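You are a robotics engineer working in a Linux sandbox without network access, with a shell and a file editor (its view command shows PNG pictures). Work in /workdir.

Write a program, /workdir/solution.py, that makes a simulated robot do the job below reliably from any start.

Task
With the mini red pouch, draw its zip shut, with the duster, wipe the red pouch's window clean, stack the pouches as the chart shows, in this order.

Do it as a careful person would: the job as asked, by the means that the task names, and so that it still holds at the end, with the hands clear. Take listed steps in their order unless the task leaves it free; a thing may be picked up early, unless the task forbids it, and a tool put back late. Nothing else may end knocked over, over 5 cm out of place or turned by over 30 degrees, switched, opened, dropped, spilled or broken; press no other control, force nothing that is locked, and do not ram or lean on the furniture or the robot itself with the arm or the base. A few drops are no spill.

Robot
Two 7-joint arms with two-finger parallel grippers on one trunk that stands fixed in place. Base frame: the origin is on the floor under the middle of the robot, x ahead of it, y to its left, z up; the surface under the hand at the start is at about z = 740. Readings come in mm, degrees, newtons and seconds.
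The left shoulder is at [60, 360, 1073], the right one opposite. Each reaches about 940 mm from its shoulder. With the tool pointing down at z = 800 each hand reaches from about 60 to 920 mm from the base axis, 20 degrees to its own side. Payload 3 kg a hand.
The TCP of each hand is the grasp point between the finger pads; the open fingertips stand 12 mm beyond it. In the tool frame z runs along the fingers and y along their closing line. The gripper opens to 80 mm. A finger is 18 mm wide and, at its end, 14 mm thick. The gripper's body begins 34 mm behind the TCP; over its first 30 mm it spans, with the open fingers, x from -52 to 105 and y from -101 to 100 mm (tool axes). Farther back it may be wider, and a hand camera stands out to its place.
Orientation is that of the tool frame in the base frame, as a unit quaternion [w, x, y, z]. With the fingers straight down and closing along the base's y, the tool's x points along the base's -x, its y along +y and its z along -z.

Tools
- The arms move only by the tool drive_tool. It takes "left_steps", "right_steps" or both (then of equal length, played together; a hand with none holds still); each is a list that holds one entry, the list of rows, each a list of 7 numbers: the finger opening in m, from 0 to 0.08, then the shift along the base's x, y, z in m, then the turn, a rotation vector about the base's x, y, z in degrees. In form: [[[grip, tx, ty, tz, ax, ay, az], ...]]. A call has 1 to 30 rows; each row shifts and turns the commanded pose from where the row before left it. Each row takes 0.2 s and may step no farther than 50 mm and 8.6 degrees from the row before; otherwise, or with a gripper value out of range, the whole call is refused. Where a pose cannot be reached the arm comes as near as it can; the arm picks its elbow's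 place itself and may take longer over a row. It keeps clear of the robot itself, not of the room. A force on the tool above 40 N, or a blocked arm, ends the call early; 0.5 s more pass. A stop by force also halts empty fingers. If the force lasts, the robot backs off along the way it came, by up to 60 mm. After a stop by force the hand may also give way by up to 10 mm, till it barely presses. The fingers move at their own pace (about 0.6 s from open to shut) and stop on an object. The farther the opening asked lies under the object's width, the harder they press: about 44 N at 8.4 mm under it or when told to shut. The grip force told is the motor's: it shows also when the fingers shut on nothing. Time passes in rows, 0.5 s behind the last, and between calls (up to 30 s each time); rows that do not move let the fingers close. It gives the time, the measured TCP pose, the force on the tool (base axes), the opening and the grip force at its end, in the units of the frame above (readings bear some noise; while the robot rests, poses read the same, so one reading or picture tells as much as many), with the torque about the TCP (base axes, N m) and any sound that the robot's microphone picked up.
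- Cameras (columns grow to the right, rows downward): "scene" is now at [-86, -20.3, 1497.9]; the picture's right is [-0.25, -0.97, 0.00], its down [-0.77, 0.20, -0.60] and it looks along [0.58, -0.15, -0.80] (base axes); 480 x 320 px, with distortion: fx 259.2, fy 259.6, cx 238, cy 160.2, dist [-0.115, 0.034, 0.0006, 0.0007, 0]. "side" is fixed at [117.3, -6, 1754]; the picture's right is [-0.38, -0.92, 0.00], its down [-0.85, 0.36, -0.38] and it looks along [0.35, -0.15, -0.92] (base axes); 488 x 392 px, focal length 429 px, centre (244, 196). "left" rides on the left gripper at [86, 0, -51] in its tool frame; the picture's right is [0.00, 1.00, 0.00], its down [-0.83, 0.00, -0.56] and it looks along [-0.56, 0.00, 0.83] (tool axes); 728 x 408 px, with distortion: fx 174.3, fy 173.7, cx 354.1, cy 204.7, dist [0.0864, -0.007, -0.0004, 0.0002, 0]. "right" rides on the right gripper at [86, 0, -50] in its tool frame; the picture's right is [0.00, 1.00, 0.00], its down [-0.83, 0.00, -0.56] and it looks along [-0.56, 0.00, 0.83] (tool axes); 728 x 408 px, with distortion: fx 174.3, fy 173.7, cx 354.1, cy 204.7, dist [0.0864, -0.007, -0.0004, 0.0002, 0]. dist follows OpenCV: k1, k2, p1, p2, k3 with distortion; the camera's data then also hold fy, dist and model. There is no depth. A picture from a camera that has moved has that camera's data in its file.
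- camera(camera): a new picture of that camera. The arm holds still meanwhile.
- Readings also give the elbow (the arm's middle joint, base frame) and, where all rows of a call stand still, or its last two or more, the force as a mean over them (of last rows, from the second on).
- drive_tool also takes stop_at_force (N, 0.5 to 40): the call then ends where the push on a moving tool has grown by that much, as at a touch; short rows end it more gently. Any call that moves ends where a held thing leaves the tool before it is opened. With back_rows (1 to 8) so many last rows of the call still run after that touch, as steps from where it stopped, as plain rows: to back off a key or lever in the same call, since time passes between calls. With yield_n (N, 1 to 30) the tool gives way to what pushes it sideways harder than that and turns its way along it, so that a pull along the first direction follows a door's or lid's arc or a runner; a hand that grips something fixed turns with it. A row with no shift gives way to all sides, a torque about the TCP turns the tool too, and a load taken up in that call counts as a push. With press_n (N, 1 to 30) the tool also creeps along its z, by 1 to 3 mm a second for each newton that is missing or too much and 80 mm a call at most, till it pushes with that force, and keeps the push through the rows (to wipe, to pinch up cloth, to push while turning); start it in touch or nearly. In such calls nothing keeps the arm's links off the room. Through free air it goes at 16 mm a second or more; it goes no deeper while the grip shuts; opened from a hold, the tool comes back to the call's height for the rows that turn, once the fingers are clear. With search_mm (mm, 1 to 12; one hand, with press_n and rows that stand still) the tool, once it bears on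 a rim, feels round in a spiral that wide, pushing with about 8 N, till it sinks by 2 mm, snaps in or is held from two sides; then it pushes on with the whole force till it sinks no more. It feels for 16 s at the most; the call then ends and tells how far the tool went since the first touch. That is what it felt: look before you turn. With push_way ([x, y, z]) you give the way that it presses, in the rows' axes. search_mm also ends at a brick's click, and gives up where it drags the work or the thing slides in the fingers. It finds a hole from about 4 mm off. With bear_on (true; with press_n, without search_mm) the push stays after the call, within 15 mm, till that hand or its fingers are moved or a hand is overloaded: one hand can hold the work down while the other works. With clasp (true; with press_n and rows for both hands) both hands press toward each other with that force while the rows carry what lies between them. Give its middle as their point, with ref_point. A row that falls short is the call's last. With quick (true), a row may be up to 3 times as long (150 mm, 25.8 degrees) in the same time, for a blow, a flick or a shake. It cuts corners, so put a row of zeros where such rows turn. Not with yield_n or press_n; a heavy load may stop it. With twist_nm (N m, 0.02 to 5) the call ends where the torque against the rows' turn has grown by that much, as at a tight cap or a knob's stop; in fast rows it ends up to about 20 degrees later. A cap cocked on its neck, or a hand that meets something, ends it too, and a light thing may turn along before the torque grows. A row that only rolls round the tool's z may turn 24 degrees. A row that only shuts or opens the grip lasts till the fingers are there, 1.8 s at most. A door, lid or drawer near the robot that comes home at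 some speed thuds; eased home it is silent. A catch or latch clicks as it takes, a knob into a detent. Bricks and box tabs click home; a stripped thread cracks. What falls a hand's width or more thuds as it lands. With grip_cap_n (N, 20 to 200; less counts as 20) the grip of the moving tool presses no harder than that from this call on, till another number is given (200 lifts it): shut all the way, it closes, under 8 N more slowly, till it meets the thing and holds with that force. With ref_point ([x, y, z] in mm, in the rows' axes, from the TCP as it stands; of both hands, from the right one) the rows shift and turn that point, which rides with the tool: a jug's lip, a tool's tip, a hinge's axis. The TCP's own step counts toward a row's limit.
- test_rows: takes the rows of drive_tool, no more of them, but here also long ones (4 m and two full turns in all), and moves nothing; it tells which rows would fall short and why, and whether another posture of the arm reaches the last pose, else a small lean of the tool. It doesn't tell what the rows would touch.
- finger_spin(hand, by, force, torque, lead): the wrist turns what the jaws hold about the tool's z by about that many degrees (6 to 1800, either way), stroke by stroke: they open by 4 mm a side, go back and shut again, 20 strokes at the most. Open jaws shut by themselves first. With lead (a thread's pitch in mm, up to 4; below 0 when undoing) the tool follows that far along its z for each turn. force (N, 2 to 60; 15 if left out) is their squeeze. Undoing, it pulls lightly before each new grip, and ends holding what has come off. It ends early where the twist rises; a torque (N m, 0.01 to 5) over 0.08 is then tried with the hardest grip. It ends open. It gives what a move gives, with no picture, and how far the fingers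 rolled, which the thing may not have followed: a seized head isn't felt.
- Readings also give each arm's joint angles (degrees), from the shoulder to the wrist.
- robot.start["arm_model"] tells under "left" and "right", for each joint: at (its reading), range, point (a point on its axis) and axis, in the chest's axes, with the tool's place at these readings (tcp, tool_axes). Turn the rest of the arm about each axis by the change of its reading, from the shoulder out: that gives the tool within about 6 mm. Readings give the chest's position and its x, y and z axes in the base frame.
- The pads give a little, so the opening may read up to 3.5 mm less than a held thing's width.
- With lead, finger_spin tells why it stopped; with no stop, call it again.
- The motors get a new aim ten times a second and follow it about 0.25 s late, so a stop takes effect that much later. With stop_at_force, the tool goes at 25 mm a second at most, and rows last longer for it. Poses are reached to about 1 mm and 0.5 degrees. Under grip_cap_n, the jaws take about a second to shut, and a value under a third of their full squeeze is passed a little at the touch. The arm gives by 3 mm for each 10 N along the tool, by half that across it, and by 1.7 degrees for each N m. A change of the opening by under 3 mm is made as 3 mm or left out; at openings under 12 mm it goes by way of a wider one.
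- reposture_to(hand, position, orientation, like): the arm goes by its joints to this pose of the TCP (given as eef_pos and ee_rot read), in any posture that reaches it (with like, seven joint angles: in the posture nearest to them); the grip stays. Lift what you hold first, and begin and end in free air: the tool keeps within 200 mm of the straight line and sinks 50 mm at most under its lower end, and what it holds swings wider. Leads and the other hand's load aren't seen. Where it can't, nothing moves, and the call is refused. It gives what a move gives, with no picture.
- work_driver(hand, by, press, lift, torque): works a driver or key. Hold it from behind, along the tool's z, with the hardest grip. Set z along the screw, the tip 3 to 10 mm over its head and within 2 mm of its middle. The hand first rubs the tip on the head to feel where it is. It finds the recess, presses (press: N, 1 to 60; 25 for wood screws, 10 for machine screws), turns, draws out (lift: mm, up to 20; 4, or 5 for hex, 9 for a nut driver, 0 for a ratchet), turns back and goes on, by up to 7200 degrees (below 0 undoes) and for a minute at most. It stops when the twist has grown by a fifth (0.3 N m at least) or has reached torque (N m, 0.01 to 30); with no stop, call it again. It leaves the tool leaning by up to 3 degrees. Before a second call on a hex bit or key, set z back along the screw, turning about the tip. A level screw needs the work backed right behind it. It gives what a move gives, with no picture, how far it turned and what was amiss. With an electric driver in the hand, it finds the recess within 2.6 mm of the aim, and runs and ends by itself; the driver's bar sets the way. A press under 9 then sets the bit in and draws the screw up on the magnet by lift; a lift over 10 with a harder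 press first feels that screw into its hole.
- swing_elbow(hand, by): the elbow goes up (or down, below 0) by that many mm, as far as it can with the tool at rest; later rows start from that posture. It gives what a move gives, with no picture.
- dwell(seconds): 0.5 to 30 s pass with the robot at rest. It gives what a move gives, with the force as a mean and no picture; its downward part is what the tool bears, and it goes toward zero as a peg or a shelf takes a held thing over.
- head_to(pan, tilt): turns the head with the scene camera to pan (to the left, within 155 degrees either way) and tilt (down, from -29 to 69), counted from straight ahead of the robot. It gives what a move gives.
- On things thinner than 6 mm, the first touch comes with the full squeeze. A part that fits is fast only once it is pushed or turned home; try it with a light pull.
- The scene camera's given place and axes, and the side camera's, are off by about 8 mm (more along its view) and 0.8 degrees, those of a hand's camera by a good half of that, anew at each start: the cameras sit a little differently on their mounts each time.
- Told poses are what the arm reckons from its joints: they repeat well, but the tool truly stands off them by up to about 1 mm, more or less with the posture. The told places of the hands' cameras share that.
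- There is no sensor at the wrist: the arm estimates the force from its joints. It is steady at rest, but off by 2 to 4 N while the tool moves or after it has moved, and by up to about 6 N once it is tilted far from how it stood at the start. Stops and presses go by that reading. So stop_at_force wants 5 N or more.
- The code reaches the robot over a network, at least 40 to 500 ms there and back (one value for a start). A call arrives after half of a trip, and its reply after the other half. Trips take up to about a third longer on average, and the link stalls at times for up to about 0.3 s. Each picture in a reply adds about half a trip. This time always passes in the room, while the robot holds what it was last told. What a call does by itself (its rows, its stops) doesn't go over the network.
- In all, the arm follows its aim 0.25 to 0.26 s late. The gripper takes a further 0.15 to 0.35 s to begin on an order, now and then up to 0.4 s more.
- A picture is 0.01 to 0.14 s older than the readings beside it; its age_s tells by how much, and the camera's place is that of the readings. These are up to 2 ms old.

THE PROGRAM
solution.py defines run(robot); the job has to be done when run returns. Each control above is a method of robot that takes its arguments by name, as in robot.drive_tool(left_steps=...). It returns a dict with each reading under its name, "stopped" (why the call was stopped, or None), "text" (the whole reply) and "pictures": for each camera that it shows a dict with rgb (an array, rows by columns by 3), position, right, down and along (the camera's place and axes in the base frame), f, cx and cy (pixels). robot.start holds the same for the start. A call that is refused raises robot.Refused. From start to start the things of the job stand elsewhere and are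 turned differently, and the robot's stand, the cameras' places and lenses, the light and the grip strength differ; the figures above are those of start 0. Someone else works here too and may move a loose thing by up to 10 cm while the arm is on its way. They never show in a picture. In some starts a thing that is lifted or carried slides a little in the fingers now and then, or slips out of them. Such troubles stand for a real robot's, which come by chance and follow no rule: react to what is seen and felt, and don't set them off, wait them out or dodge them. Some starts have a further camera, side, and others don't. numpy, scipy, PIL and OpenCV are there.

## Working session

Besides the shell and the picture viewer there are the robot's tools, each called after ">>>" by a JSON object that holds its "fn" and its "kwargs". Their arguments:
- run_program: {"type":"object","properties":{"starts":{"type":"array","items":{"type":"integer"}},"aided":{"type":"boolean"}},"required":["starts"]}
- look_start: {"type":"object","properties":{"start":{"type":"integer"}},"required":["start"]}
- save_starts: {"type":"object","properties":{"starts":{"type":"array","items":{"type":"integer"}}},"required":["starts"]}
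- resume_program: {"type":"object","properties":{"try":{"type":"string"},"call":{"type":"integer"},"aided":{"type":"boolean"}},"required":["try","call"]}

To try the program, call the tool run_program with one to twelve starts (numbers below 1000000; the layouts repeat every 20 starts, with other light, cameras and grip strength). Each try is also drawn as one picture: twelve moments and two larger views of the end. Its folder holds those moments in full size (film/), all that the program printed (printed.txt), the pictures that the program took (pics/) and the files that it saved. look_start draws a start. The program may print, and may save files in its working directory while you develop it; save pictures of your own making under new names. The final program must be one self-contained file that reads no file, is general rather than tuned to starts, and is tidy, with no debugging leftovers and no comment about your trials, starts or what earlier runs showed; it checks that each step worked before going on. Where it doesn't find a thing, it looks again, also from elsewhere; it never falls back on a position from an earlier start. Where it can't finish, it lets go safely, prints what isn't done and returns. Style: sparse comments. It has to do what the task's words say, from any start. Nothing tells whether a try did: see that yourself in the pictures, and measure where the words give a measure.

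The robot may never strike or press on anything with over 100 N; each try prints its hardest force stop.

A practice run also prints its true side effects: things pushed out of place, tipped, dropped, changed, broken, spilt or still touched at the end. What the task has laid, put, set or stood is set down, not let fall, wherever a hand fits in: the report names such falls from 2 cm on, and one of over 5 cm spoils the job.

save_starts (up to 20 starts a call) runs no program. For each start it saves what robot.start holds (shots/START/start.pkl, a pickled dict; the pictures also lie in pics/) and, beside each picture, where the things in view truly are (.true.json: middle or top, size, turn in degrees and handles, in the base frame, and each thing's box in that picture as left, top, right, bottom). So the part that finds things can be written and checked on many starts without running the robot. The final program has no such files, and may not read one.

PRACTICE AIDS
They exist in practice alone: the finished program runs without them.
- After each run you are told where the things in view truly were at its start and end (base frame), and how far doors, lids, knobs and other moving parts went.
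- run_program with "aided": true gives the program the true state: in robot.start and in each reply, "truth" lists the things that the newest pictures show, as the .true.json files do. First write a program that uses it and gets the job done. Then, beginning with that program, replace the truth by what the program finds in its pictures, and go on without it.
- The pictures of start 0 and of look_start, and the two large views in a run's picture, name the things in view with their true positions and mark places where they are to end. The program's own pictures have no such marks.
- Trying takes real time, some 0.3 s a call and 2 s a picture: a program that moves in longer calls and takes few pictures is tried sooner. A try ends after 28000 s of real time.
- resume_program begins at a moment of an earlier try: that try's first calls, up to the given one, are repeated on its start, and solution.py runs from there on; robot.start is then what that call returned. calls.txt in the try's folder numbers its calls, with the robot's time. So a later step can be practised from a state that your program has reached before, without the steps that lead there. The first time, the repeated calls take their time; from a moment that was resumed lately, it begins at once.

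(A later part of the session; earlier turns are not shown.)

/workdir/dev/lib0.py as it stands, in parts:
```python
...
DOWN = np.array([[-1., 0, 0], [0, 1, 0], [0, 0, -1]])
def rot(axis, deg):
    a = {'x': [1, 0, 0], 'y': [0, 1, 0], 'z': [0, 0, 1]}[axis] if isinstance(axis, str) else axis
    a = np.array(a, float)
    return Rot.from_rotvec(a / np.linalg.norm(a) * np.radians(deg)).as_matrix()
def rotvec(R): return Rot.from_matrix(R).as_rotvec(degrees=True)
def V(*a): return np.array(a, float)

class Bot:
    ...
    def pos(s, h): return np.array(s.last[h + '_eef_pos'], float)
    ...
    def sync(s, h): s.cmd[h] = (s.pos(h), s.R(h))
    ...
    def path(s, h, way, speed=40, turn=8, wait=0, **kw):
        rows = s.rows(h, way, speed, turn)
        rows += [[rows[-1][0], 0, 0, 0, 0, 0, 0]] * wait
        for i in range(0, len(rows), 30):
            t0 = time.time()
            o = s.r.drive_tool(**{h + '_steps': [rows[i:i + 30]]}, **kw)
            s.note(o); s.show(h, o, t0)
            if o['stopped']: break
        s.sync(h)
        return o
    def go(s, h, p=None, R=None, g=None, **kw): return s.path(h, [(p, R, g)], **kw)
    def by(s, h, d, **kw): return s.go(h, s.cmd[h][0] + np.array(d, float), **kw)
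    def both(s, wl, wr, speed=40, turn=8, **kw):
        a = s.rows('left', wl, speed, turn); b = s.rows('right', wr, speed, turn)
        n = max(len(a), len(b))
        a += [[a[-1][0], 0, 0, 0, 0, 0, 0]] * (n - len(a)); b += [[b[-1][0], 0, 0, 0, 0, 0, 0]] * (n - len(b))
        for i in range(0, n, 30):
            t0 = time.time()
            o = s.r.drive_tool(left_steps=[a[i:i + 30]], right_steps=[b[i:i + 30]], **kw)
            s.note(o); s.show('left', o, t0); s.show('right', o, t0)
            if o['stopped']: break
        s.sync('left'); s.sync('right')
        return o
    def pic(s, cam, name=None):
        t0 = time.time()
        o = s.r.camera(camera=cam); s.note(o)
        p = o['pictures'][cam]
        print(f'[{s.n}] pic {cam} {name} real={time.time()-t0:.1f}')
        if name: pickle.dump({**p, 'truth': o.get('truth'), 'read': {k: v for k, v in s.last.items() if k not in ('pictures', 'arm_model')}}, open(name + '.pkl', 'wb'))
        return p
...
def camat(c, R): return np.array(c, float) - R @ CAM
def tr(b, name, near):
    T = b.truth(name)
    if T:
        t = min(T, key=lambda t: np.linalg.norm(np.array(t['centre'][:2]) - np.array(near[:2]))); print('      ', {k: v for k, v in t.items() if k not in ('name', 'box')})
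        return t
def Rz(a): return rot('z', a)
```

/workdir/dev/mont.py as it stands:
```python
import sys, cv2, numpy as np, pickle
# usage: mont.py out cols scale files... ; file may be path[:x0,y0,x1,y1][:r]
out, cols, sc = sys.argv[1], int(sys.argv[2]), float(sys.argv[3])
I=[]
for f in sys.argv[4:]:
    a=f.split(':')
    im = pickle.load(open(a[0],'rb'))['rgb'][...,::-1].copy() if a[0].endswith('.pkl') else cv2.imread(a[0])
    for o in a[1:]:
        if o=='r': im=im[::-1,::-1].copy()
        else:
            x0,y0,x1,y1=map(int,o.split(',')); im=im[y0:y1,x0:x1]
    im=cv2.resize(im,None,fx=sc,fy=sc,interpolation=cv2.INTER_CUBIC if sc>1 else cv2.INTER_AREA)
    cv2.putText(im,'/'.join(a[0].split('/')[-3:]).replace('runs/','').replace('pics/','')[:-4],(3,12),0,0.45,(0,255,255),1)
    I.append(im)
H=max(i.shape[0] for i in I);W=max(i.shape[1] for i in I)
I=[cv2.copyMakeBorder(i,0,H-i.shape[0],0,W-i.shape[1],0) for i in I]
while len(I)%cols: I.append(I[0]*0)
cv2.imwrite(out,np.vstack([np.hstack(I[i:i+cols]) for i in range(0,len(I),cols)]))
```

View /workdir/tmp/m1.png

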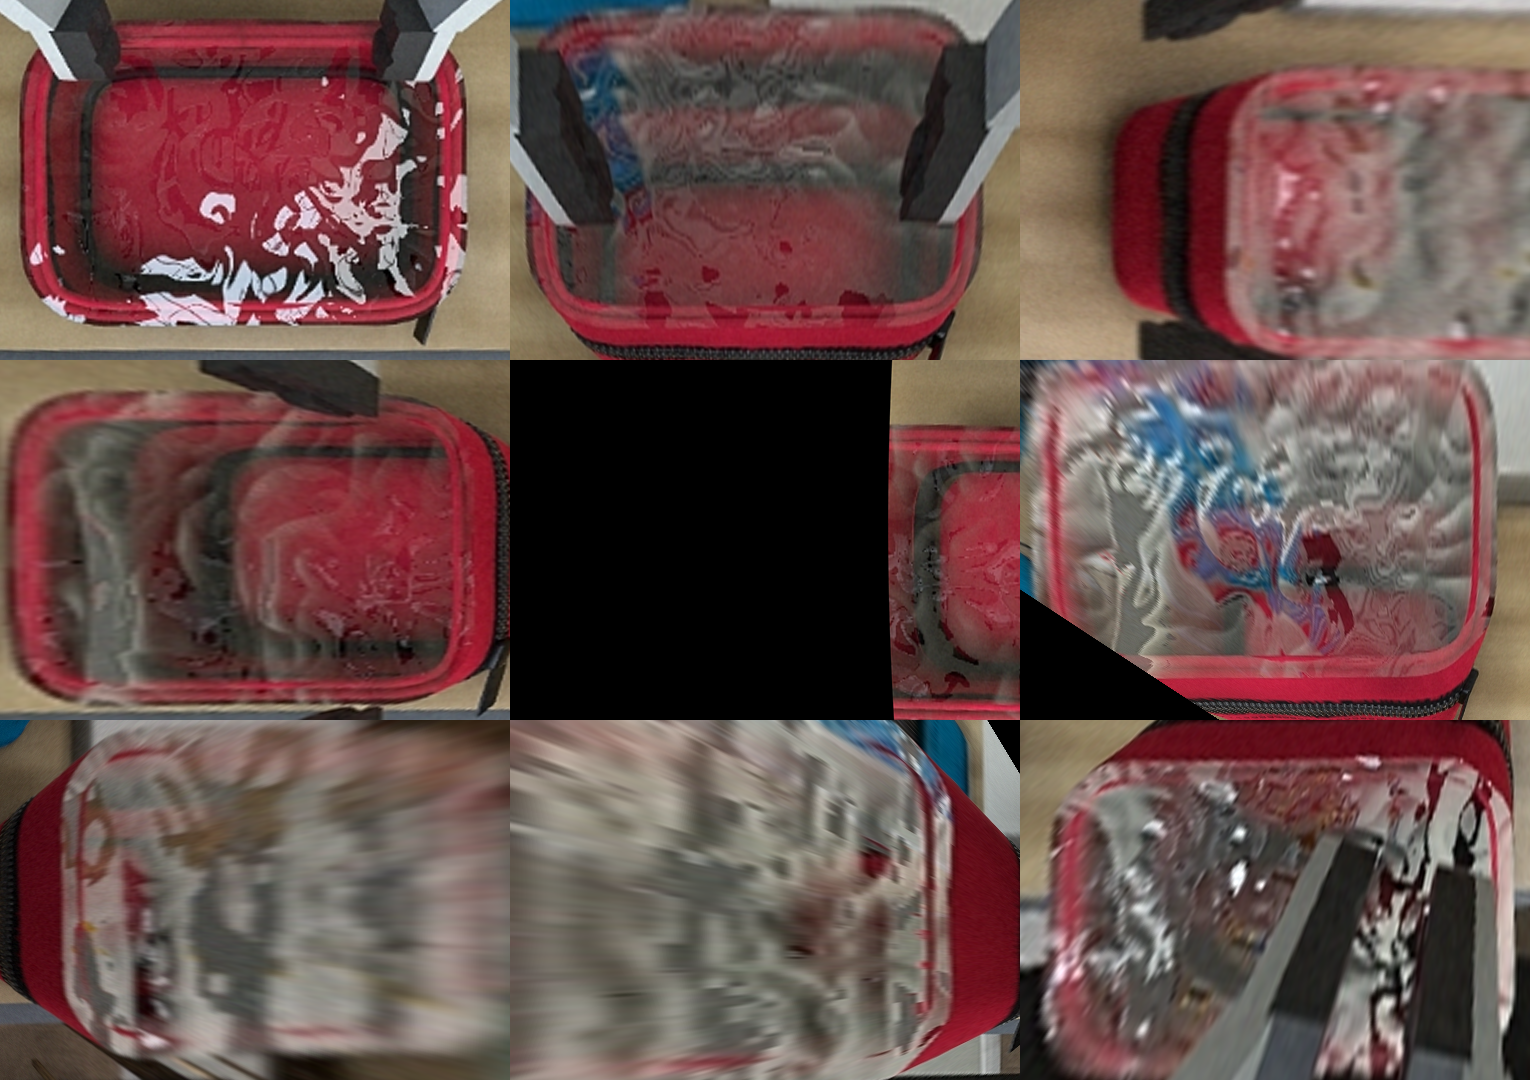

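```bash
cd /workdir && python - <<'E'
import re
s=open('dev/lib0.py').read()
s=s.replace("""            if o['stopped']: break
        s.sync(h)
""","""            if o['stopped']: break
        s.check(h, o, kw)
""").replace("""        s.sync('left'); s.sync('right')
        return o
""","""        s.check('left', o, kw); s.check('right', o, kw)
        return o
    def check(s, h, o, kw):
        if o['stopped'] or 'press_n' in kw or np.linalg.norm(s.pos(h) - s.cmd[h][0]) > 5 or np.linalg.norm(rotvec(s.R(h) @ s.cmd[h][1].T)) > 3: s.sync(h)
""")
open('dev/lib1.py','w').write(s)
E
cat > dev/e9.py <<'E'
Z = V(0, 0, 1)
def leaned(v, tilt):
    return rot(np.cross(v, Z), tilt) @ Rz(90 + np.degrees(np.arctan2(v[1], v[0]))) @ DOWN
def card(b, T, P, v, floor, tag, pics=True):
    h = 'right'; C = 'packing card'
    b.go(h, T + V(0, 1, 110), DOWN, 14)
    b.go(h, T + V(0, 1, 25), DOWN, 14)
    b.go(h, T + V(0, 1, -15), speed=12)
    b.go(h, g=0, wait=2, grip_cap_n=200); tr(b, C, T)
    b.path(h, [(T + V(0, 1, 15),), (T + V(0, 1, 115),)], speed=25)
    psi = 21
    F = P + 42 * v + 2 * Z
    R = leaned(v, psi); p = F - R[:, 2] * 95
    b.path(h, [(V(p[0], p[1], T[2] + 115), R), (p + 20 * Z,)])
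    b.go(h, p, speed=7)
    if pics: b.pic('left', tag + '0l'); b.pic('right', tag + '0')
    tr(b, C, P)
    b.go(h, g=80, wait=2)
    if pics: b.pic('left', tag + '1l')
    tr(b, C, P)
    F = F - 2 * Z
    def at(th, push=0):
        k = (th - psi - 22) / (90 - psi - 22)
        R = leaned(v, psi + (12 - psi) * k)
        L = F + push * v + 106 * (Z * np.cos(np.radians(th)) - v * np.sin(np.radians(th)))
        return (L - R @ V(0, 40, -3), R)
    end = 80 if floor else 87
    for i, (a, e) in enumerate([(psi + 22, 60), (60, 72), (72, end)]):
        b.path(h, [at(t) for t in np.linspace(a, e, 5)[1:]])
        if pics: b.pic('right', f'{tag}2_{i}')
        tr(b, C, P)
    b.go(h, *at(end, 13), speed=4); tr(b, C, P)
    if pics: b.pic('right', tag + '3'); b.pic('left', tag + '3l')
    b.go(h, *at(end, -8), speed=6); tr(b, C, P)
    b.by(h, 80 * Z); tr(b, C, P)
    if pics: b.pic('right', tag + '4')
def run(robot):
    b = Bot(robot); v = V(1, 0, 0); P = V(640, -145, 757); B = 'mini blue pouch'
    RL = Rz(-90) @ rot('y', -15) @ DOWN
    side = camat(P + V(-20, 280, 100), RL)
    b.go('left', V(side[0], side[1], 1000), RL)
    b.go('left', side, RL)
    card(b, V(625, -292.5, 859), P, v, True, 'k')
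    b.path('left', [(side + 80 * Z,), (side + V(0, 220, 60),)])
    c = V(645, 68, 0); R = leaned(v, 0); h = 'right'
    g = c + V(-44.5, 0, 768)
    b.go(h, g + 100 * Z, R, 30); b.pic(h, 'p0')
    b.go(h, g + 25 * Z)
    b.go(h, g, speed=8); tr(b, B, c)
    b.go(h, g=0, wait=3, grip_cap_n=20); b.pic(h, 'p1'); tr(b, B, c)
    b.go(h, g + V(10, 0, 40), speed=10); tr(b, B, c)
    b.go(h, g + V(20, 0, 120), speed=15, wait=3); b.pic(h, 'p2'); b.pic('left', 'p2l'); tr(b, B, c)
    q = V(P[0] - 44.5, P[1], 778)
    b.both([(side + V(0, 0, 60),), (side,)], [(q + V(12, 0, 110),)], speed=25); tr(b, B, P)
    for i, d in enumerate([(12, 0, 60), (8, 0, 40), (2, 0, 20), (0, 0, 2)]):
        b.go(h, q + V(*d), speed=8); b.pic('left', f'p3_{i}'); tr(b, B, P)
    b.go(h, g=30, wait=3); tr(b, B, P)
    b.by(h, 80 * Z, speed=15); b.pic(h, 'p4'); t = tr(b, B, P)
    card(b, V(625, -328.5, 859), V(t['centre'][0], t['centre'][1] + 2, t['top_z']), v, False, 'm')
E
cat dev/lib1.py dev/e9.py > solution.py
```

```text
(no output)
```

>>> {"fn": "run_program", "kwargs": {"starts": [5], "aided": true}}

```text
start 5: the program ran to its end; ended at 103 s after 71 calls; force stops 0; side effects: none; picture: runs/011_start5/film.png
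truly, at the start (base frame, mm): mini red pouch middle [467.0, -42.0, 768.0]; duster middle [470.0, -270.0, 751.0], its own corners [[519.0, -322.0, 750.0], [520.0, -217.0, 750.0], [421.0, -218.0, 750.0], [420.0, -322.0, 750.0]], 100% lying open; packing card middle [625.0, -293.0, 804.0], turned 0.0 degrees; packing card middle [625.0, -329.0, 804.0], turned 0.0 degrees; packing card middle [625.0, -365.0, 804.0], turned 0.0 degrees; packing card middle [625.0, -401.0, 804.0], turned 0.0 degrees; mini blue pouch middle [480.0, 228.0, 761.0]; mini blue pouch middle [645.0, 253.0, 761.0]; mini blue pouch middle [645.0, 66.0, 761.0]; white stacking plate middle [640.0, -145.0, 753.0], turned -90.0 degrees; pouch batch board middle [555.0, -40.0, 755.0], turned -90.0 degrees
truly, at the end (base frame, mm): mini red pouch middle [467.0, -42.0, 768.0]; duster middle [470.0, -270.0, 751.0], its own corners [[519.0, -322.0, 750.0], [520.0, -217.0, 750.0], [421.0, -218.0, 750.0], [420.0, -322.0, 750.0]], 100% lying open; packing card middle [654.0, -146.0, 758.0], turned 90.0 degrees; packing card middle [652.0, -145.0, 784.0], turned 90.0 degrees; packing card middle [625.0, -366.0, 804.0], turned 0.0 degrees; packing card middle [625.0, -402.0, 804.0], turned 0.0 degrees; mini blue pouch middle [480.0, 228.0, 761.0]; mini blue pouch middle [645.0, 253.0, 761.0]; mini blue pouch middle [653.0, -145.0, 771.0]; white stacking plate middle [641.0, -145.0, 753.0], turned -90.0 degrees; pouch batch board middle [555.0, -40.0, 755.0], turned -90.0 degrees
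aw': 90.0, 'tilt': 0, 'foot_top_z': [757.0, 759.0]}
[58] t=90.3 right pos=[ 654.4 -144.1  874.1] err=[ 0.4 -0.1  0.4] rerr=[0.1 0.1 0.1] F=[2.2 0.8 1.4] open=79.7 gf=0.1 q=[8.9, 25.9, 9.3, 121.0, -36.9, 16.3, -39.5] stop=None snd=None real=6.3
[59] pic left m1l real=2.3
       {'centre': [652.0, -145.0, 825.0], 'size': [160.0, 110.0, 2.0], 'yaw': 90.0, 'tilt': 49, 'foot_top_z': [783.0, 867.0]}
[60] t=92.4 right pos=[ 636.  -143.8  845.7] err=[0.8 0.2 0.4] rerr=[-0.  -0.2  0.1] F=[-1.6 -0.2 -1. ] open=79.7 gf=0.0 q=[9.0, 27.7, 9.5, 122.5, -36.7, 15.9, -39.1] stop=None snd=None real=5.2
[61] pic right m2_0 real=3.1
       {'centre': [642.0, -145.0, 812.0], 'size': [160.0, 110.0, 2.0], 'yaw': 90.0, 'tilt': 31, 'foot_top_z': [783.0, 841.0]}
[62] t=94.5 right pos=[ 627.2 -143.8  823.8] err=[0.7 0.2 0.3] rerr=[0.2 0.1 0.2] F=[1.  0.2 1.3] open=79.7 gf=0.1 q=[8.2, 29.9, 10.4, 122.4, -35.6, 16.1, -40.2] stop=None snd=None real=6.6
[63] pic right m2_1 real=2.3
       {'centre': [639.0, -145.0, 801.0], 'size': [160.0, 110.0, 2.0], 'yaw': 90.0, 'tilt': 19, 'foot_top_z': [783.0, 820.0]}
[64] t=96.7 right pos=[ 622.4 -143.5  794.1] err=[ 0.6  0.5 -0.2] rerr=[-0.  -0.1  0.1] F=[ 1.8 -1.   1.5] open=79.7 gf=0.1 q=[8.0, 33.7, 10.7, 120.8, -35.0, 16.5, -40.9] stop=None snd=None real=6.4
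[65] pic right m2_2 real=2.0
       {'centre': [640.0, -145.0, 784.0], 'size': [160.0, 110.0, 2.0], 'yaw': 90.0, 'tilt': 0, 'foot_top_z': [783.0, 785.0]}
[66] t=98.8 right pos=[ 635.2 -144.1  794.3] err=[ 0.4 -0.1 -0. ] rerr=[ 0.1 -0.   0.1] F=[-0.8  0.9 -0.7] open=79.7 gf=0.1 q=[7.2, 35.0, 11.4, 118.3, -34.2, 17.8, -42.4] stop=None snd=None real=6.2
       {'centre': [652.0, -145.0, 784.0], 'size': [160.0, 110.0, 2.0], 'yaw': 90.0, 'tilt': 0, 'foot_top_z': [783.0, 785.0]}
[67] pic right m3 real=3.8
[68] pic left m3l real=3.3
[69] t=101.4 right pos=[ 614.9 -144.2  794.5] err=[ 1.1 -0.2  0.2] rerr=[-0.  -0.1  0.1] F=[-1.2 -0.9  1.3] open=79.7 gf=0.1 q=[8.4, 32.8, 10.3, 122.3, -35.5, 15.8, -40.1] stop=None snd=None real=5.8
       {'centre': [652.0, -145.0, 784.0], 'size': [160.0, 110.0, 2.0], 'yaw': 90.0, 'tilt': 0, 'foot_top_z': [783.0, 785.0]}
[70] t=102.6 right pos=[ 614.6 -144.3  873.7] err=[ 0.8 -0.3 -0.6] rerr=[ 0.1 -0.   0.1] F=[ 0.2 -0.2  0.6] open=79.7 gf=0.1 q=[2.4, 22.4, 18.0, 125.2, -27.6, 23.6, -47.2] stop=None snd=None real=1.7
       {'centre': [652.0, -145.0, 784.0], 'size': [160.0, 110.0, 2.0], 'yaw': 90.0, 'tilt': 0, 'foot_top_z': [783.0, 785.0]}
[71] pic right m4 real=1.8
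```

```bash
cd /workdir; cut -c1-230 runs/011_start5/printed.txt | sed 's/rerr=\[[^]]*\]//; s/stop=None snd=None//' | head -100; d=runs/011_start5; python dev/mont.py tmp/m1.png 3 0.7 $d/k0l.pkl:r $d/k0.pkl:r $d/k2_0.pkl:r $d/k2_2.pkl:r $d/k3.pkl:r $d/p1.pkl:r $d/p2.pkl:r $d/p3_0.pkl:r $d/p3_1.pkl:r $d/p3_3.pkl:r $d/p4.pkl:r $d/m0.pkl:r $d/m2_2.pkl:r $d/m3l.pkl:r $d/m4.pkl:r
```

```text
[1] t=3.1 left pos=[ 619.6   39.  1000.3] err=[-0.4  0.3  0.3]  F=[-0.9  0.  -0.5] open=79.9 gf=0.0 q=[24.7, 17.5, 2.6, 108.0, 16.7, 48.7, -73.2]  real=4.9
[2] t=4.9 left pos=[619.4  38.3 830.2] err=[-0.6 -0.4  0.2]  F=[ 0.8  2.3 -0.5] open=79.9 gf=0.0 q=[24.4, 34.0, 4.3, 110.3, 21.7, 30.5, -80.3]  real=2.9
[3] t=7.0 right pos=[ 624.9 -291.8  968.6] err=[-0.1 -0.3 -0.4]  F=[-1.4  0.5  0. ] open=14.4 gf=0.1 q=[3.3, 10.6, 3.7, 121.0, -1.0, 48.5, 7.5]  real=3.4
[4] t=8.4 right pos=[ 625.  -291.7  884.4] err=[ 0.  -0.2  0.4]  F=[ 0.4 -0.2  1.3] open=14.4 gf=0.1 q=[3.6, 19.1, 3.3, 123.3, -1.9, 37.5, 8.2]  real=2.9
[5] t=10.0 right pos=[ 624.8 -291.5  844.5] err=[-0.2  0.   0.5]  F=[-0.6  0.7  1.1] open=14.4 gf=0.1 q=[3.9, 23.8, 3.0, 123.4, -2.4, 32.7, 8.5]  real=2.6
[6] t=11.9 right pos=[ 624.6 -292.9  844.3] err=[-0.4 -1.4  0.3]  F=[-0.7 -1.7  1. ] open=1.5 gf=36.3 q=[4.1, 23.8, 2.7, 123.4, -2.8, 32.8, 8.9]  real=3.5
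       {'centre': [625.0, -294.0, 804.0], 'size': [160.0, 110.0, 2.0], 'yaw': 0.0, 'tilt': 89, 'foot_top_z': [749.0, 859.0]}
[7] t=13.9 right pos=[ 624.6 -291.5  974.4] err=[-0.4  0.   0.4]  F=[ 0.   0.9 -0.2] open=1.5 gf=37.3 q=[3.4, 9.9, 3.6, 121.0, -0.9, 49.0, 7.5]  real=5.9
[8] t=17.8 right pos=[ 647.6 -144.9  868.2] err=[-0.4  0.1  0.5]  F=[ 1.1  1.8 -0.8] open=1.5 gf=36.9 q=[12.3, 25.6, 5.8, 122.4, -35.6, 14.6, -39.4]  real=11.5
[9] t=19.2 right pos=[ 647.6 -145.2  848.3] err=[-0.4 -0.2  0.6]  F=[ 0.1 -2.4  2.3] open=1.5 gf=36.9 q=[13.8, 28.1, 3.8, 121.8, -37.5, 12.6, -37.4]  real=3.5
[10] pic left k0l real=4.3
[11] pic right k0 real=2.5
       {'centre': [661.0, -145.0, 810.0], 'size': [160.0, 110.0, 2.0], 'yaw': 90.0, 'tilt': 69, 'foot_top_z': [758.0, 862.0]}
[12] t=22.8 right pos=[ 647.7 -145.4  847.8] err=[-0.3 -0.4  0.1]  F=[-0.7  0.7  1.8] open=79.7 gf=0.0 q=[13.7, 28.2, 3.9, 121.8, -37.6, 12.5, -37.6]  real=5.3
[13] pic left k1l real=2.5
       {'centre': [644.0, -145.0, 799.0], 'size': [160.0, 110.0, 2.0], 'yaw': 90.0, 'tilt': 49, 'foot_top_z': [757.0, 841.0]}
[14] t=24.9 right pos=[ 628.1 -145.7  819.5] err=[-1.1 -0.7  0.2]  F=[-0.6  0.8  0.3] open=79.7 gf=0.1 q=[13.6, 30.1, 4.4, 123.2, -37.2, 12.2, -37.5]  real=4.3
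[15] pic right k2_0 real=3.6
       {'centre': [650.0, -146.0, 758.0], 'size': [160.0, 110.0, 2.0], 'yaw': 90.0, 'tilt': 0, 'foot_top_z': [757.0, 759.0]}
[16] t=27.1 right pos=[ 620.4 -145.1  797.4] err=[-0.1 -0.1 -0.1]  F=[0.7 0.6 0.3] open=79.7 gf=0.0 q=[12.6, 32.4, 5.5, 122.8, -36.3, 12.2, -38.5]  real=2.8
[17] pic right k2_1 real=1.6
       {'centre': [650.0, -146.0, 758.0], 'size': [160.0, 110.0, 2.0], 'yaw': 90.0, 'tilt': 0, 'foot_top_z': [757.0, 759.0]}
[18] t=29.2 right pos=[ 616.6 -145.   782.5] err=[-0.6  0.   0.4]  F=[1.4 0.6 0.4] open=79.7 gf=0.1 q=[12.1, 34.4, 6.2, 121.9, -35.6, 12.9, -39.2]  real=3.1
[19] pic right k2_2 real=2.4
       {'centre': [650.0, -146.0, 758.0], 'size': [160.0, 110.0, 2.0], 'yaw': 90.0, 'tilt': 0, 'foot_top_z': [757.0, 759.0]}
[20] t=31.3 right pos=[ 629.9 -145.2  782.4] err=[-0.3 -0.2  0.3]  F=[1.1 0.6 1.3] open=79.7 gf=0.1 q=[11.0, 35.7, 7.1, 119.5, -34.8, 14.2, -40.7]  real=4.5
       {'centre': [650.0, -146.0, 758.0], 'size': [160.0, 110.0, 2.0], 'yaw': 90.0, 'tilt': 0, 'foot_top_z': [757.0, 759.0]}
[21] pic right k3 real=3.4
[22] pic left k3l real=2.8
[23] t=33.9 right pos=[ 608.8 -145.4  782.9] err=[-0.4 -0.4  0.8]  F=[0.5 1.4 1.9] open=79.7 gf=0.1 q=[12.8, 33.5, 5.5, 123.5, -36.3, 12.0, -38.2]  real=3.0
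       {'centre': [650.0, -146.0, 758.0], 'size': [160.0, 110.0, 2.0], 'yaw': 90.0, 'tilt': 0, 'foot_top_z': [757.0, 759.0]}
[24] t=35.1 right pos=[ 608.3 -145.4  861.3] err=[-0.9 -0.4 -0.8]  F=[-0.2  2.1  0.6] open=79.7 gf=0.0 q=[6.3, 22.8, 13.7, 126.9, -29.0, 20.1, -45.4]  real=1.6
       {'centre': [650.0, -146.0, 758.0], 'size': [160.0, 110.0, 2.0], 'yaw': 90.0, 'tilt': 0, 'foot_top_z': [757.0, 759.0]}
[25] pic right k4 real=2.0
[26] t=38.1 left pos=[618.7 259.7 890. ] err=[-1.3  1.   0. ]  F=[ 0.1  0.  -2. ] open=79.9 gf=0.0 q=[8.9, 18.2, -1.2, 124.0, 25.2, 38.5, -102.2]  real=4.0
[27] t=40.9 right pos=[601.5  66.7 869.2] err=[ 1.  -1.3  1.2]  F=[-0.7  0.6  0.7] open=29.7 gf=0.1 q=[19.7, 40.6, 22.1, 93.0, -18.7, 50.2, -40.9]  real=5.7
[28] pic right p0 real=1.9
[29] t=42.7 right pos=[600.7  67.5 793.9] err=[ 0.2 -0.5  0.9]  F=[0.6 1.3 2.5] open=29.7 gf=0.1 q=[21.5, 48.4, 19.6, 91.5, -21.2, 44.1, -39.5]  real=2.0
[30] t=44.4 right pos=[601.5  67.3 770.6] err=[ 1.  -0.7  2.6]  F=[0.3 1.2 3.5] open=29.5 gf=0.0 q=[22.2, 51.0, 18.7, 90.5, -21.9, 42.2, -39.1]  real=4.1
       {'centre': [645.0, 67.0, 759.0], 'corners': [[600.0, 138.0, 757.0], [600.0, -1.0, 757.0], [699.0, -6.0, 750.0], [690.0, 139.0, 757.0]], 'top_z': 772.0}
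[31] t=47.6 right pos=[601.5  67.6 770.2] err=[ 1.  -0.4  2.2]  F=[-1.6 -0.7  1.7] open=3.1 gf=17.9 q=[22.0, 51.1, 18.8, 90.5, -21.8, 42.1, -39.3]  real=12.6
[32] pic right p1 real=3.5
       {'centre': [641.0, 67.0, 760.0], 'corners': [[596.0, 137.0, 762.0], [594.0, 2.0, 757.0], [703.0, -3.0, 750.0], [686.0, 138.0, 759.0]], 'top_z': 773.0}
[33] t=50.7 right pos=[610.1  67.9 808.4] err=[-0.4 -0.1  0.4]  F=[-0.3  0.4  0.5] open=2.9 gf=17.5 q=[21.0, 47.9, 20.0, 89.9, -20.5, 46.0, -40.6]  real=11.2
       {'centre': [644.0, 67.0, 776.0], 'corners': [[601.0, 135.0, 782.0], [599.0, 2.0, 789.0], [705.0, -6.0, 750.0], [689.0, 138.0, 769.0]], 'top_z': 809.0}
[34] t=53.9 right pos=[620.7  67.7 888.2] err=[ 0.2 -0.3  0.2]  F=[ 0.7  0.6 -1.3] open=2.9 gf=18.3 q=[19.5, 41.5, 22.2, 88.3, -17.8, 53.8, -42.6]  real=14.6
[35] pic right p2 real=3.1
[36] pic left p2l real=3.2
       {'centre': [634.0, 68.0, 835.0], 'corners': [[598.0, 2.0, 855.0], [663.0, 0.0, 806.0], [670.0, 136.0, 809.0], [604.0, 139.0, 857.0]], 'top_z': 889.0}
[37] t=58.2 left pos=[619.9  39.  831. ] err=[-0.1  0.3  1. ]  F=[-1.5  1.1 -0.8] open=79.9 gf=0.1 q=[24.7, 33.9, 4.0, 110.2, 21.9, 30.6, -80.5]  real=13.4
[37] t=58.2 right pos=[ 608.  -145.4  887.9] err=[ 0.5 -0.4 -0.1]  F=[-0.6  0.5 -0.8] open=2.9 gf=18.2 q=[-0.4, 23.0, 22.3, 118.6, -12.9, 40.7, -59.8]  real=13.4
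       {'centre': [621.0, -145.0, 835.0], 'corners': [[591.0, -74.0, 856.0], [586.0, -211.0, 855.0], [651.0, -213.0, 806.0], [657.0, -77.0, 809.0]], 'top_z': 888.0}
[38] t=60.5 right pos=[ 607.8 -145.6  838. ] err=[ 0.3 -0.6  0. ]  F=[0.2 0.5 1.1] open=2.9 gf=18.8 q=[1.3, 28.8, 19.9, 118.4, -16.2, 35.4, -57.5]  real=11.3
[39] pic left p3_0 real=3.1
       {'centre': [636.0, -146.0, 796.0], 'corners': [[595.0, -79.0, 811.0], [590.0, -208.0, 810.0], [697.0, -216.0, 760.0], [678.0, -76.0, 778.0]], 'top_z': 838.0}
[40] t=62.3 right pos=[ 604.2 -144.8  818.7] err=[0.7 0.2 0.7]  F=[-1.  1.  0.] open=2.9 gf=19.2 q=[2.1, 30.8, 18.9, 118.8, -17.5, 33.1, -56.5]  real=6.1
[41] pic left p3_1 real=3.3
       {'centre': [639.0, -146.0, 786.0], 'corners': [[595.0, -78.0, 792.0], [593.0, -210.0, 799.0], [706.0, -213.0, 760.0], [683.0, -75.0, 778.0]], 'top_z': 819.0}
[42] t=64.3 right pos=[ 598.1 -145.2  798.4] err=[ 0.6 -0.2  0.4]  F=[0.6 0.8 3.2] open=2.9 gf=18.7 q=[3.0, 32.7, 17.9, 119.5, -18.8, 30.5, -55.3]  real=6.9
[43] pic left p3_2 real=3.6
       {'centre': [636.0, -146.0, 777.0], 'corners': [[592.0, -76.0, 782.0], [589.0, -211.0, 781.0], [706.0, -211.0, 760.0], [682.0, -75.0, 777.0]], 'top_z': 799.0}
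[44] t=66.2 right pos=[ 596.2 -144.8  780.9] err=[0.7 0.2 0.9]  F=[-2.8  1.2  4.5] open=3.1 gf=18.7 q=[3.8, 34.8, 16.8, 119.2, -19.9, 28.6, -54.5]  real=6.2
[45] pic left p3_3 real=3.0
       {'centre': [636.0, -146.0, 770.0], 'corners': [[591.0, -76.0, 772.0], [589.0, -211.0, 772.0], [705.0, -209.0, 760.0], [681.0, -75.0, 769.0]], 'top_z': 783.0}
[46] t=68.8 right pos=[ 596.3 -144.8  780.8] err=[0.8 0.2 0.8]  F=[-2.5  1.4  4.1] open=30.0 gf=0.0 q=[3.9, 34.8, 16.8, 119.3, -20.0, 28.5, -54.4]  real=8.2
       {'centre': [646.0, -146.0, 769.0], 'corners': [[602.0, -74.0, 767.0], [600.0, -213.0, 767.0], [716.0, -210.0, 759.0], [692.0, -74.0, 767.0]], 'top_z': 782.0}
[47] t=70.8 right pos=[ 595.7 -145.4  859.6] err=[ 0.2 -0.4 -0.4]  F=[-0.4  1.3 -0.3] open=30.1 gf=0.1 q=[0.3, 24.7, 21.4, 121.3, -14.7, 36.4, -58.1]  real=6.9
[48] pic right p4 real=3.4
       {'centre': [646.0, -146.0, 771.0], 'corners': [[602.0, -74.0, 767.0], [600.0, -214.0, 767.0], [715.0, -207.0, 757.0], [692.0, -74.0, 774.0]], 'top_z': 783.0}
[49] t=74.5 right pos=[ 625.8 -328.1  969.6] err=[ 0.8 -0.6  0.6]  F=[-0.7 -0.1  1.8] open=15.1 gf=0.0 q=[-3.1, 10.0, 6.4, 121.7, -1.2, 48.0, 4.3]  real=6.2
[50] t=76.0 right pos=[ 625.6 -327.8  884.8] err=[ 0.6 -0.3  0.8]  F=[-1.2  0.2  1.8] open=15.1 gf=0.1 q=[-2.5, 18.7, 5.7, 123.9, -2.8, 37.4, 5.1]  real=2.8
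[51] t=77.6 right pos=[ 625.7 -327.9  844.6] err=[ 0.7 -0.4  0.6]  F=[ 0.3 -0.2  1.3] open=15.1 gf=0.1 q=[-2.1, 23.6, 5.2, 123.8, -3.7, 32.7, 5.7]  real=3.3
[52] t=79.4 right pos=[ 625.5 -329.2  844.5] err=[ 0.5 -1.7  0.5]  F=[ 1.3 -1.9  1.1] open=1.5 gf=36.9 q=[-1.9, 23.6, 4.9, 123.8, -4.1, 32.7, 6.1]  real=4.0
       {'centre': [625.0, -330.0, 804.0], 'size': [160.0, 110.0, 2.0], 'yaw': 0.0, 'tilt': 89, 'foot_top_z': [749.0, 859.0]}
[53] t=81.6 right pos=[ 625.2 -327.3  974.1] err=[0.2 0.2 0.1]  F=[ 0.7  1.8 -0.6] open=1.5 gf=36.9 q=[-2.7, 9.6, 6.1, 121.5, -1.2, 48.9, 4.1]  real=6.7
[54] t=85.6 right pos=[ 654.2 -143.9  893.9] err=[0.2 0.1 0.2]  F=[ 0.6 -1.1 -0.2] open=1.5 gf=37.0 q=[7.5, 23.5, 11.1, 121.5, -34.7, 18.3, -41.6]  real=12.4
[55] t=87.0 right pos=[ 654.5 -143.9  874.2] err=[0.5 0.1 0.5]  F=[2.1 1.  1.3] open=1.5 gf=37.2 q=[8.9, 25.9, 9.3, 121.0, -36.9, 16.3, -39.4]  real=4.6
[56] pic left m0l real=4.4
[57] pic right m0 real=3.0
       {'centre': [654.0, -146.0, 758.0], 'size': [160.0, 110.0, 2.0], 'yaw': 90.0, 'tilt': 0, 'foot_top_z': [757.0, 759.0]}
[58] t=90.3 right pos=[ 654.4 -144.1  874.1] err=[ 0.4 -0.1  0.4]  F=[2.2 0.8 1.4] open=79.7 gf=0.1 q=[8.9, 25.9, 9.3, 121.0, -36.9, 16.3, -39.5]  real=6.3
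[59] pic left m1l real=2.3
       {'centre': [652.0, -145.0, 825.0], 'size': [160.0, 110.0, 2.0], 'yaw': 90.0, 'tilt': 49, 'foot_top_z': [783.0, 867.0]}
[60] t=92.4 right pos=[ 636.  -143.8  845.7] err=[0.8 0.2 0.4]  F=[-1.6 -0.2 -1. ] open=79.7 gf=0.0 q=[9.0, 27.7, 9.5, 122.5, -36.7, 15.9, -39.1]  real=5.2
[61] pic right m2_0 real=3.1
       {'centre': [642.0, -145.0, 812.0], 'size': [160.0, 110.0, 2.0], 'yaw': 90.0, 'tilt': 31, 'foot_top_z': [783.0, 841.0]}
[62] t=94.5 right pos=[ 627.2 -143.8  823.8] err=[0.7 0.2 0.3]  F=[1.  0.2 1.3] open=79.7 gf=0.1 q=[8.2, 29.9, 10.4, 122.4, -35.6, 16.1, -40.2]  real=6.6
[63] pic right m2_1 real=2.3
       {'centre': [639.0, -145.0, 801.0], 'size': [160.0, 110.0, 2.0], 'yaw': 90.0, 'tilt': 19, 'foot_top_z': [783.0, 820.0]}
[64] t=96.7 right pos=[ 622.4 -143.5  794.1] err=[ 0.6  0.5 -0.2]  F=[ 1.8 -1.   1.5] open=79.7 gf=0.1 q=[8.0, 33.7, 10.7, 120.8, -35.0, 16.5, -40.9]  real=6.4
[65] pic right m2_2 real=2.0
       {'centre': [640.0, -145.0, 784.0], 'size': [160.0, 110.0, 2.0], 'yaw': 90.0, 'tilt': 0, 'foot_top_z': [783.0, 785.0]}
[66] t=98.8 right pos=[ 635.2 -144.1  794.3] err=[ 0.4 -0.1 -0. ]  F=[-0.8  0.9 -0.7] open=79.7 gf=0.1 q=[7.2, 35.0, 11.4, 118.3, -34.2, 17.8, -42.4]  real=6.2
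       {'centre': [652.0, -145.0, 784.0], 'size': [160.0, 110.0, 2.0], 'yaw': 90.0, 'tilt': 0, 'foot_top_z': [783.0, 785.0]}
[67] pic right m3 real=3.8
[68] pic left m3l real=3.3
[69] t=101.4 right pos=[ 614.9 -144.2  794.5] err=[ 1.1 -0.2  0.2]  F=[-1.2 -0.9  1.3] open=79.7 gf=0.1 q=[8.4, 32.8, 10.3, 122.3, -35.5, 15.8, -40.1]  real=5.8
       {'centre': [652.0, -145.0, 784.0], 'size': [160.0, 110.0, 2.0], 'yaw': 90.0, 'tilt': 0, 'foot_top_z': [783.0, 785.0]}
[70] t=102.6 right pos=[ 614.6 -144.3  873.7] err=[ 0.8 -0.3 -0.6]  F=[ 0.2 -0.2  0.6] open=79.7 gf=0.1 q=[2.4, 22.4, 18.0, 125.2, -27.6, 23.6, -47.2]  real=1.7
       {'centre': [652.0, -145.0, 784.0], 'size': [160.0, 110.0, 2.0], 'yaw': 90.0, 'tilt': 0, 'foot_top_z': [783.0, 785.0]}
```

View /workdir/tmp/m1.png

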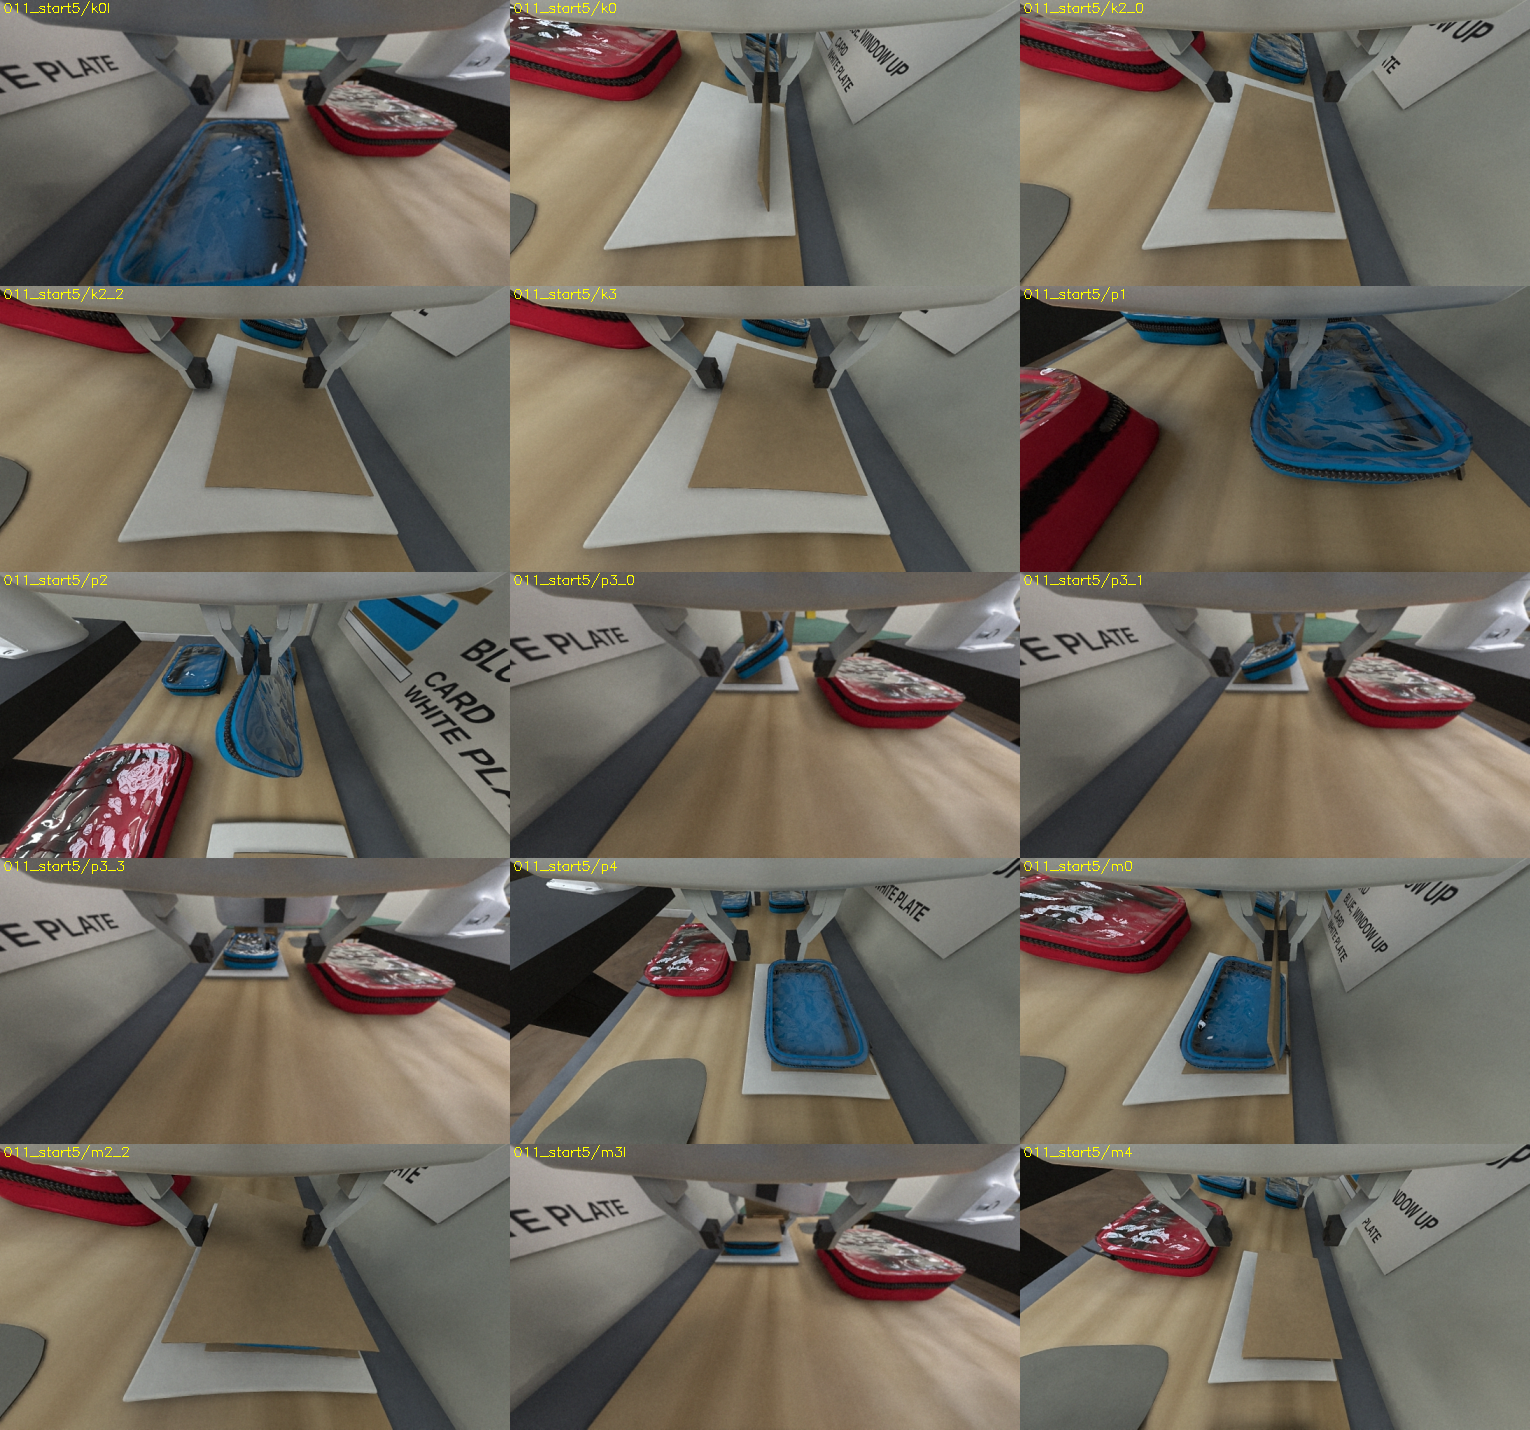

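```bash
cd /workdir && cat > dev/e10.py <<'E'
Z = V(0, 0, 1)
def run(robot):
    b = Bot(robot)
    c = V(472, -41, 0); N = 'mini red pouch'; d = V(470, -270, 0); D = 'duster'; BO = 'pouch batch board'
    b.go('right', V(470, -150, 900), Rz(90) @ DOWN, 40)
    b.go('right', d + V(0, 0, 900), DOWN)
    b.go('right', d + V(0, 0, 790))
    b.go('right', d + V(0, 0, 762.5), speed=8)
    b.go('right', g=0, wait=3); b.pic('scene'); tr(b, D, d); tr(b, N, c)
    b.go('right', d + V(0, 0, 890), speed=25)
    RL = Rz(-90) @ rot('y', -24) @ DOWN; RR = Rz(90) @ rot('y', -20) @ DOWN
    b.go('right', c + V(0, -110, 890), RR)
    b.go('left', c + V(0, 62, 840), RL, 44)
    b.go('left', c + V(0, 62, 800))
    b.go('left', c + V(0, 62, 779), speed=7, wait=2); tr(b, N, c); b.pic('left', 'w0l')
    b.go('right', c + V(0, -35, 860))
    b.go('right', c + V(0, -35, 789), speed=12, wait=2); tr(b, N, c); b.pic('left', 'w1l'); b.pic('right', 'w1')
    def lane(x): return [(c + V(x, -58, 790),), (c + V(x, -2, 786),), (c + V(x, -58, 790),)]
    for i, x in enumerate([0, 15, 30, -15, -30]):
        b.path('right', lane(x), speed=19); tr(b, N, c); tr(b, D, c)
        if i in (2, 4): b.pic('left', f'w2l_{i}'); b.pic('right', f'w2_{i}')
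    b.by('right', 90 * Z, speed=25); tr(b, N, c)
    b.by('left', 40 * Z, speed=15); tr(b, N, c); tr(b, BO, c)
    b.go('right', d + V(0, -20, 900), Rz(45) @ DOWN)
    b.go('left', c + V(0, 0, 830), DOWN, 80); b.pic('left', 'w3l')
    b.go('left', c + V(0, 0, 785), speed=10, wait=2); tr(b, N, c)
    for a in (-60, -120, -180):
        b.go('left', None, Rz(a) @ DOWN); tr(b, N, c); tr(b, BO, c)
    b.by('left', 50 * Z, speed=15); b.pic('left', 'w4l'); tr(b, N, c); tr(b, BO, c)
    b.go('left', c + V(0, 100, 880), RL)
    b.go('right', d + V(0, 0, 890), DOWN)
    b.go('right', d + V(0, 0, 820)); b.pic('right', 'w5'); tr(b, D, d)
    b.go('right', d + V(0, 0, 765), speed=10); tr(b, D, d)
    b.go('right', g=40, wait=2); tr(b, D, d)
    b.by('right', 90 * Z, speed=25); b.pic('right', 'w6'); tr(b, D, d)
E
cat dev/lib1.py dev/e10.py > solution.py
```

```text
(no output)
```

>>> {"fn": "resume_program", "kwargs": {"try": "009_start5", "call": 35, "aided": true}}

```text
start 5: the program ran to its end; ended at 135 s after 44 calls; force stops 0; side effects: none; picture: runs/012_start5/film.png
truly, at the start (base frame, mm): mini red pouch middle [467.0, -42.0, 768.0]; duster middle [470.0, -270.0, 751.0], its own corners [[519.0, -322.0, 750.0], [520.0, -217.0, 750.0], [421.0, -218.0, 750.0], [420.0, -322.0, 750.0]], 100% lying open; packing card middle [625.0, -293.0, 804.0], turned 0.0 degrees; packing card middle [625.0, -329.0, 804.0], turned 0.0 degrees; packing card middle [625.0, -365.0, 804.0], turned 0.0 degrees; packing card middle [625.0, -401.0, 804.0], turned 0.0 degrees; mini blue pouch middle [480.0, 228.0, 761.0]; mini blue pouch middle [645.0, 253.0, 761.0]; mini blue pouch middle [645.0, 66.0, 761.0]; white stacking plate middle [640.0, -145.0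, 753.0], turned -90.0 degrees; pouch batch board middle [555.0, -40.0, 755.0], turned -90.0 degrees
truly, at the end (base frame, mm): mini red pouch middle [494.0, -61.0, 767.0]; duster middle [477.0, -275.0, 756.0], its own corners [[510.0, -328.0, 750.0], [528.0, -232.0, 758.0], [445.0, -234.0, 750.0], [444.0, -293.0, 752.0]], 72% lying open; packing card middle [625.0, -294.0, 804.0], turned 0.0 degrees; packing card middle [625.0, -330.0, 804.0], turned 0.0 degrees; packing card middle [625.0, -366.0, 804.0], turned 0.0 degrees; packing card middle [625.0, -402.0, 804.0], turned 0.0 degrees; mini blue pouch middle [480.0, 228.0, 761.0]; mini blue pouch middle [645.0, 253.0, 761.0]; mini blue pouch middle [645.0, 67.0, 761.0]; white stacking plate middle [652.0, -157.0, 753.0], turned -93.0 degrees; pouch batch board middle [555.0, -40.0, 755.0], turned -90.0 degrees
, 'tilt': 0, 'foot_top_z': [740.0, 771.0]}
[37] t=124.7 left pos=[471.6  58.8 880.5] err=[-0.4 -0.2  0.5] rerr=[-0.1 -0.1  0.1] F=[ 0.7  0.7 -0.8] open=79.9 gf=0.0 q=[38.2, 10.4, -2.5, 139.7, 53.8, 24.7, -102.7] stop=None snd=None real=11.8
[38] t=126.8 right pos=[ 470.8 -270.9  889. ] err=[ 0.8 -0.9 -1. ] rerr=[ 0.3 -0.3  0.2] F=[ 0.6 -1.5  0.6] open=3.1 gf=37.4 q=[-103.3, 4.1, 114.3, 152.7, -7.2, 28.8, 17.2] stop=None snd=None real=7.4
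[39] t=128.0 right pos=[ 470.3 -271.4  818.6] err=[ 0.3 -1.4 -1.4] rerr=[ 0.5 -0.5 -0.2] F=[-0.3 -0.9 -0.9] open=3.1 gf=36.9 q=[-117.5, -16.2, 136.2, 150.6, 34.3, 20.5, -12.4] stop=None snd=None real=5.4
[40] pic right w5 real=3.0
       {'centre': [475.0, -274.0, 792.0], 'corners': [[421.0, -266.0, 795.0], [428.0, -292.0, 793.0], [512.0, -300.0, 801.0], [526.0, -256.0, 783.0]], 'top_z': 820.0, 'own_corners': [[510.0, -283.0, 764.0], [526.0, -256.0, 783.0], [440.0, -258.0, 765.0], [447.0, -277.0, 784.0]], 'lies_open': 0.3}
[41] t=130.5 right pos=[ 470.3 -270.5  765.2] err=[ 0.3 -0.5  0.2] rerr=[ 0.5 -0.5 -0.2] F=[1.  1.  4.5] open=3.2 gf=36.9 q=[-125.6, -27.0, 148.1, 145.8, 54.5, 17.3, -27.5] stop=None snd=None real=8.4
       {'centre': [474.0, -275.0, 756.0], 'corners': [[426.0, -288.0, 760.0], [512.0, -305.0, 751.0], [524.0, -249.0, 768.0], [424.0, -259.0, 763.0]], 'top_z': 772.0, 'own_corners': [[512.0, -305.0, 751.0], [524.0, -249.0, 768.0], [448.0, -246.0, 750.0], [446.0, -279.0, 755.0]], 'lies_open': 0.42}
[42] t=133.0 right pos=[ 470.8 -270.5  765.1] err=[ 0.8 -0.5  0.1] rerr=[ 0.3 -0.3 -0.2] F=[0.2 0.9 1.2] open=40.2 gf=0.0 q=[-125.6, -27.1, 148.0, 145.7, 54.4, 17.4, -27.4] stop=None snd=None real=7.6
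       {'centre': [477.0, -273.0, 755.0], 'corners': [[438.0, -241.0, 750.0], [430.0, -294.0, 763.0], [516.0, -320.0, 750.0], [523.0, -227.0, 762.0]], 'top_z': 773.0, 'own_corners': [[510.0, -327.0, 750.0], [523.0, -227.0, 762.0], [446.0, -234.0, 750.0], [445.0, -292.0, 755.0]], 'lies_open': 0.67}
[43] t=134.6 right pos=[ 470.3 -270.9  854. ] err=[ 0.3 -0.9 -1. ] rerr=[ 0.2 -0.3 -0.3] F=[-0.3  0.1  2.3] open=40.2 gf=0.0 q=[-101.1, -10.2, 117.5, 152.2, 22.7, 24.3, -3.8] stop=None snd=None real=5.0
[44] pic right w6 real=2.5
       {'centre': [477.0, -275.0, 756.0], 'corners': [[420.0, -289.0, 759.0], [510.0, -328.0, 750.0], [528.0, -232.0, 758.0], [445.0, -234.0, 750.0]], 'top_z': 771.0, 'own_corners': [[510.0, -328.0, 750.0], [528.0, -232.0, 758.0], [445.0, -234.0, 750.0], [444.0, -293.0, 752.0]], 'lies_open': 0.72}
```

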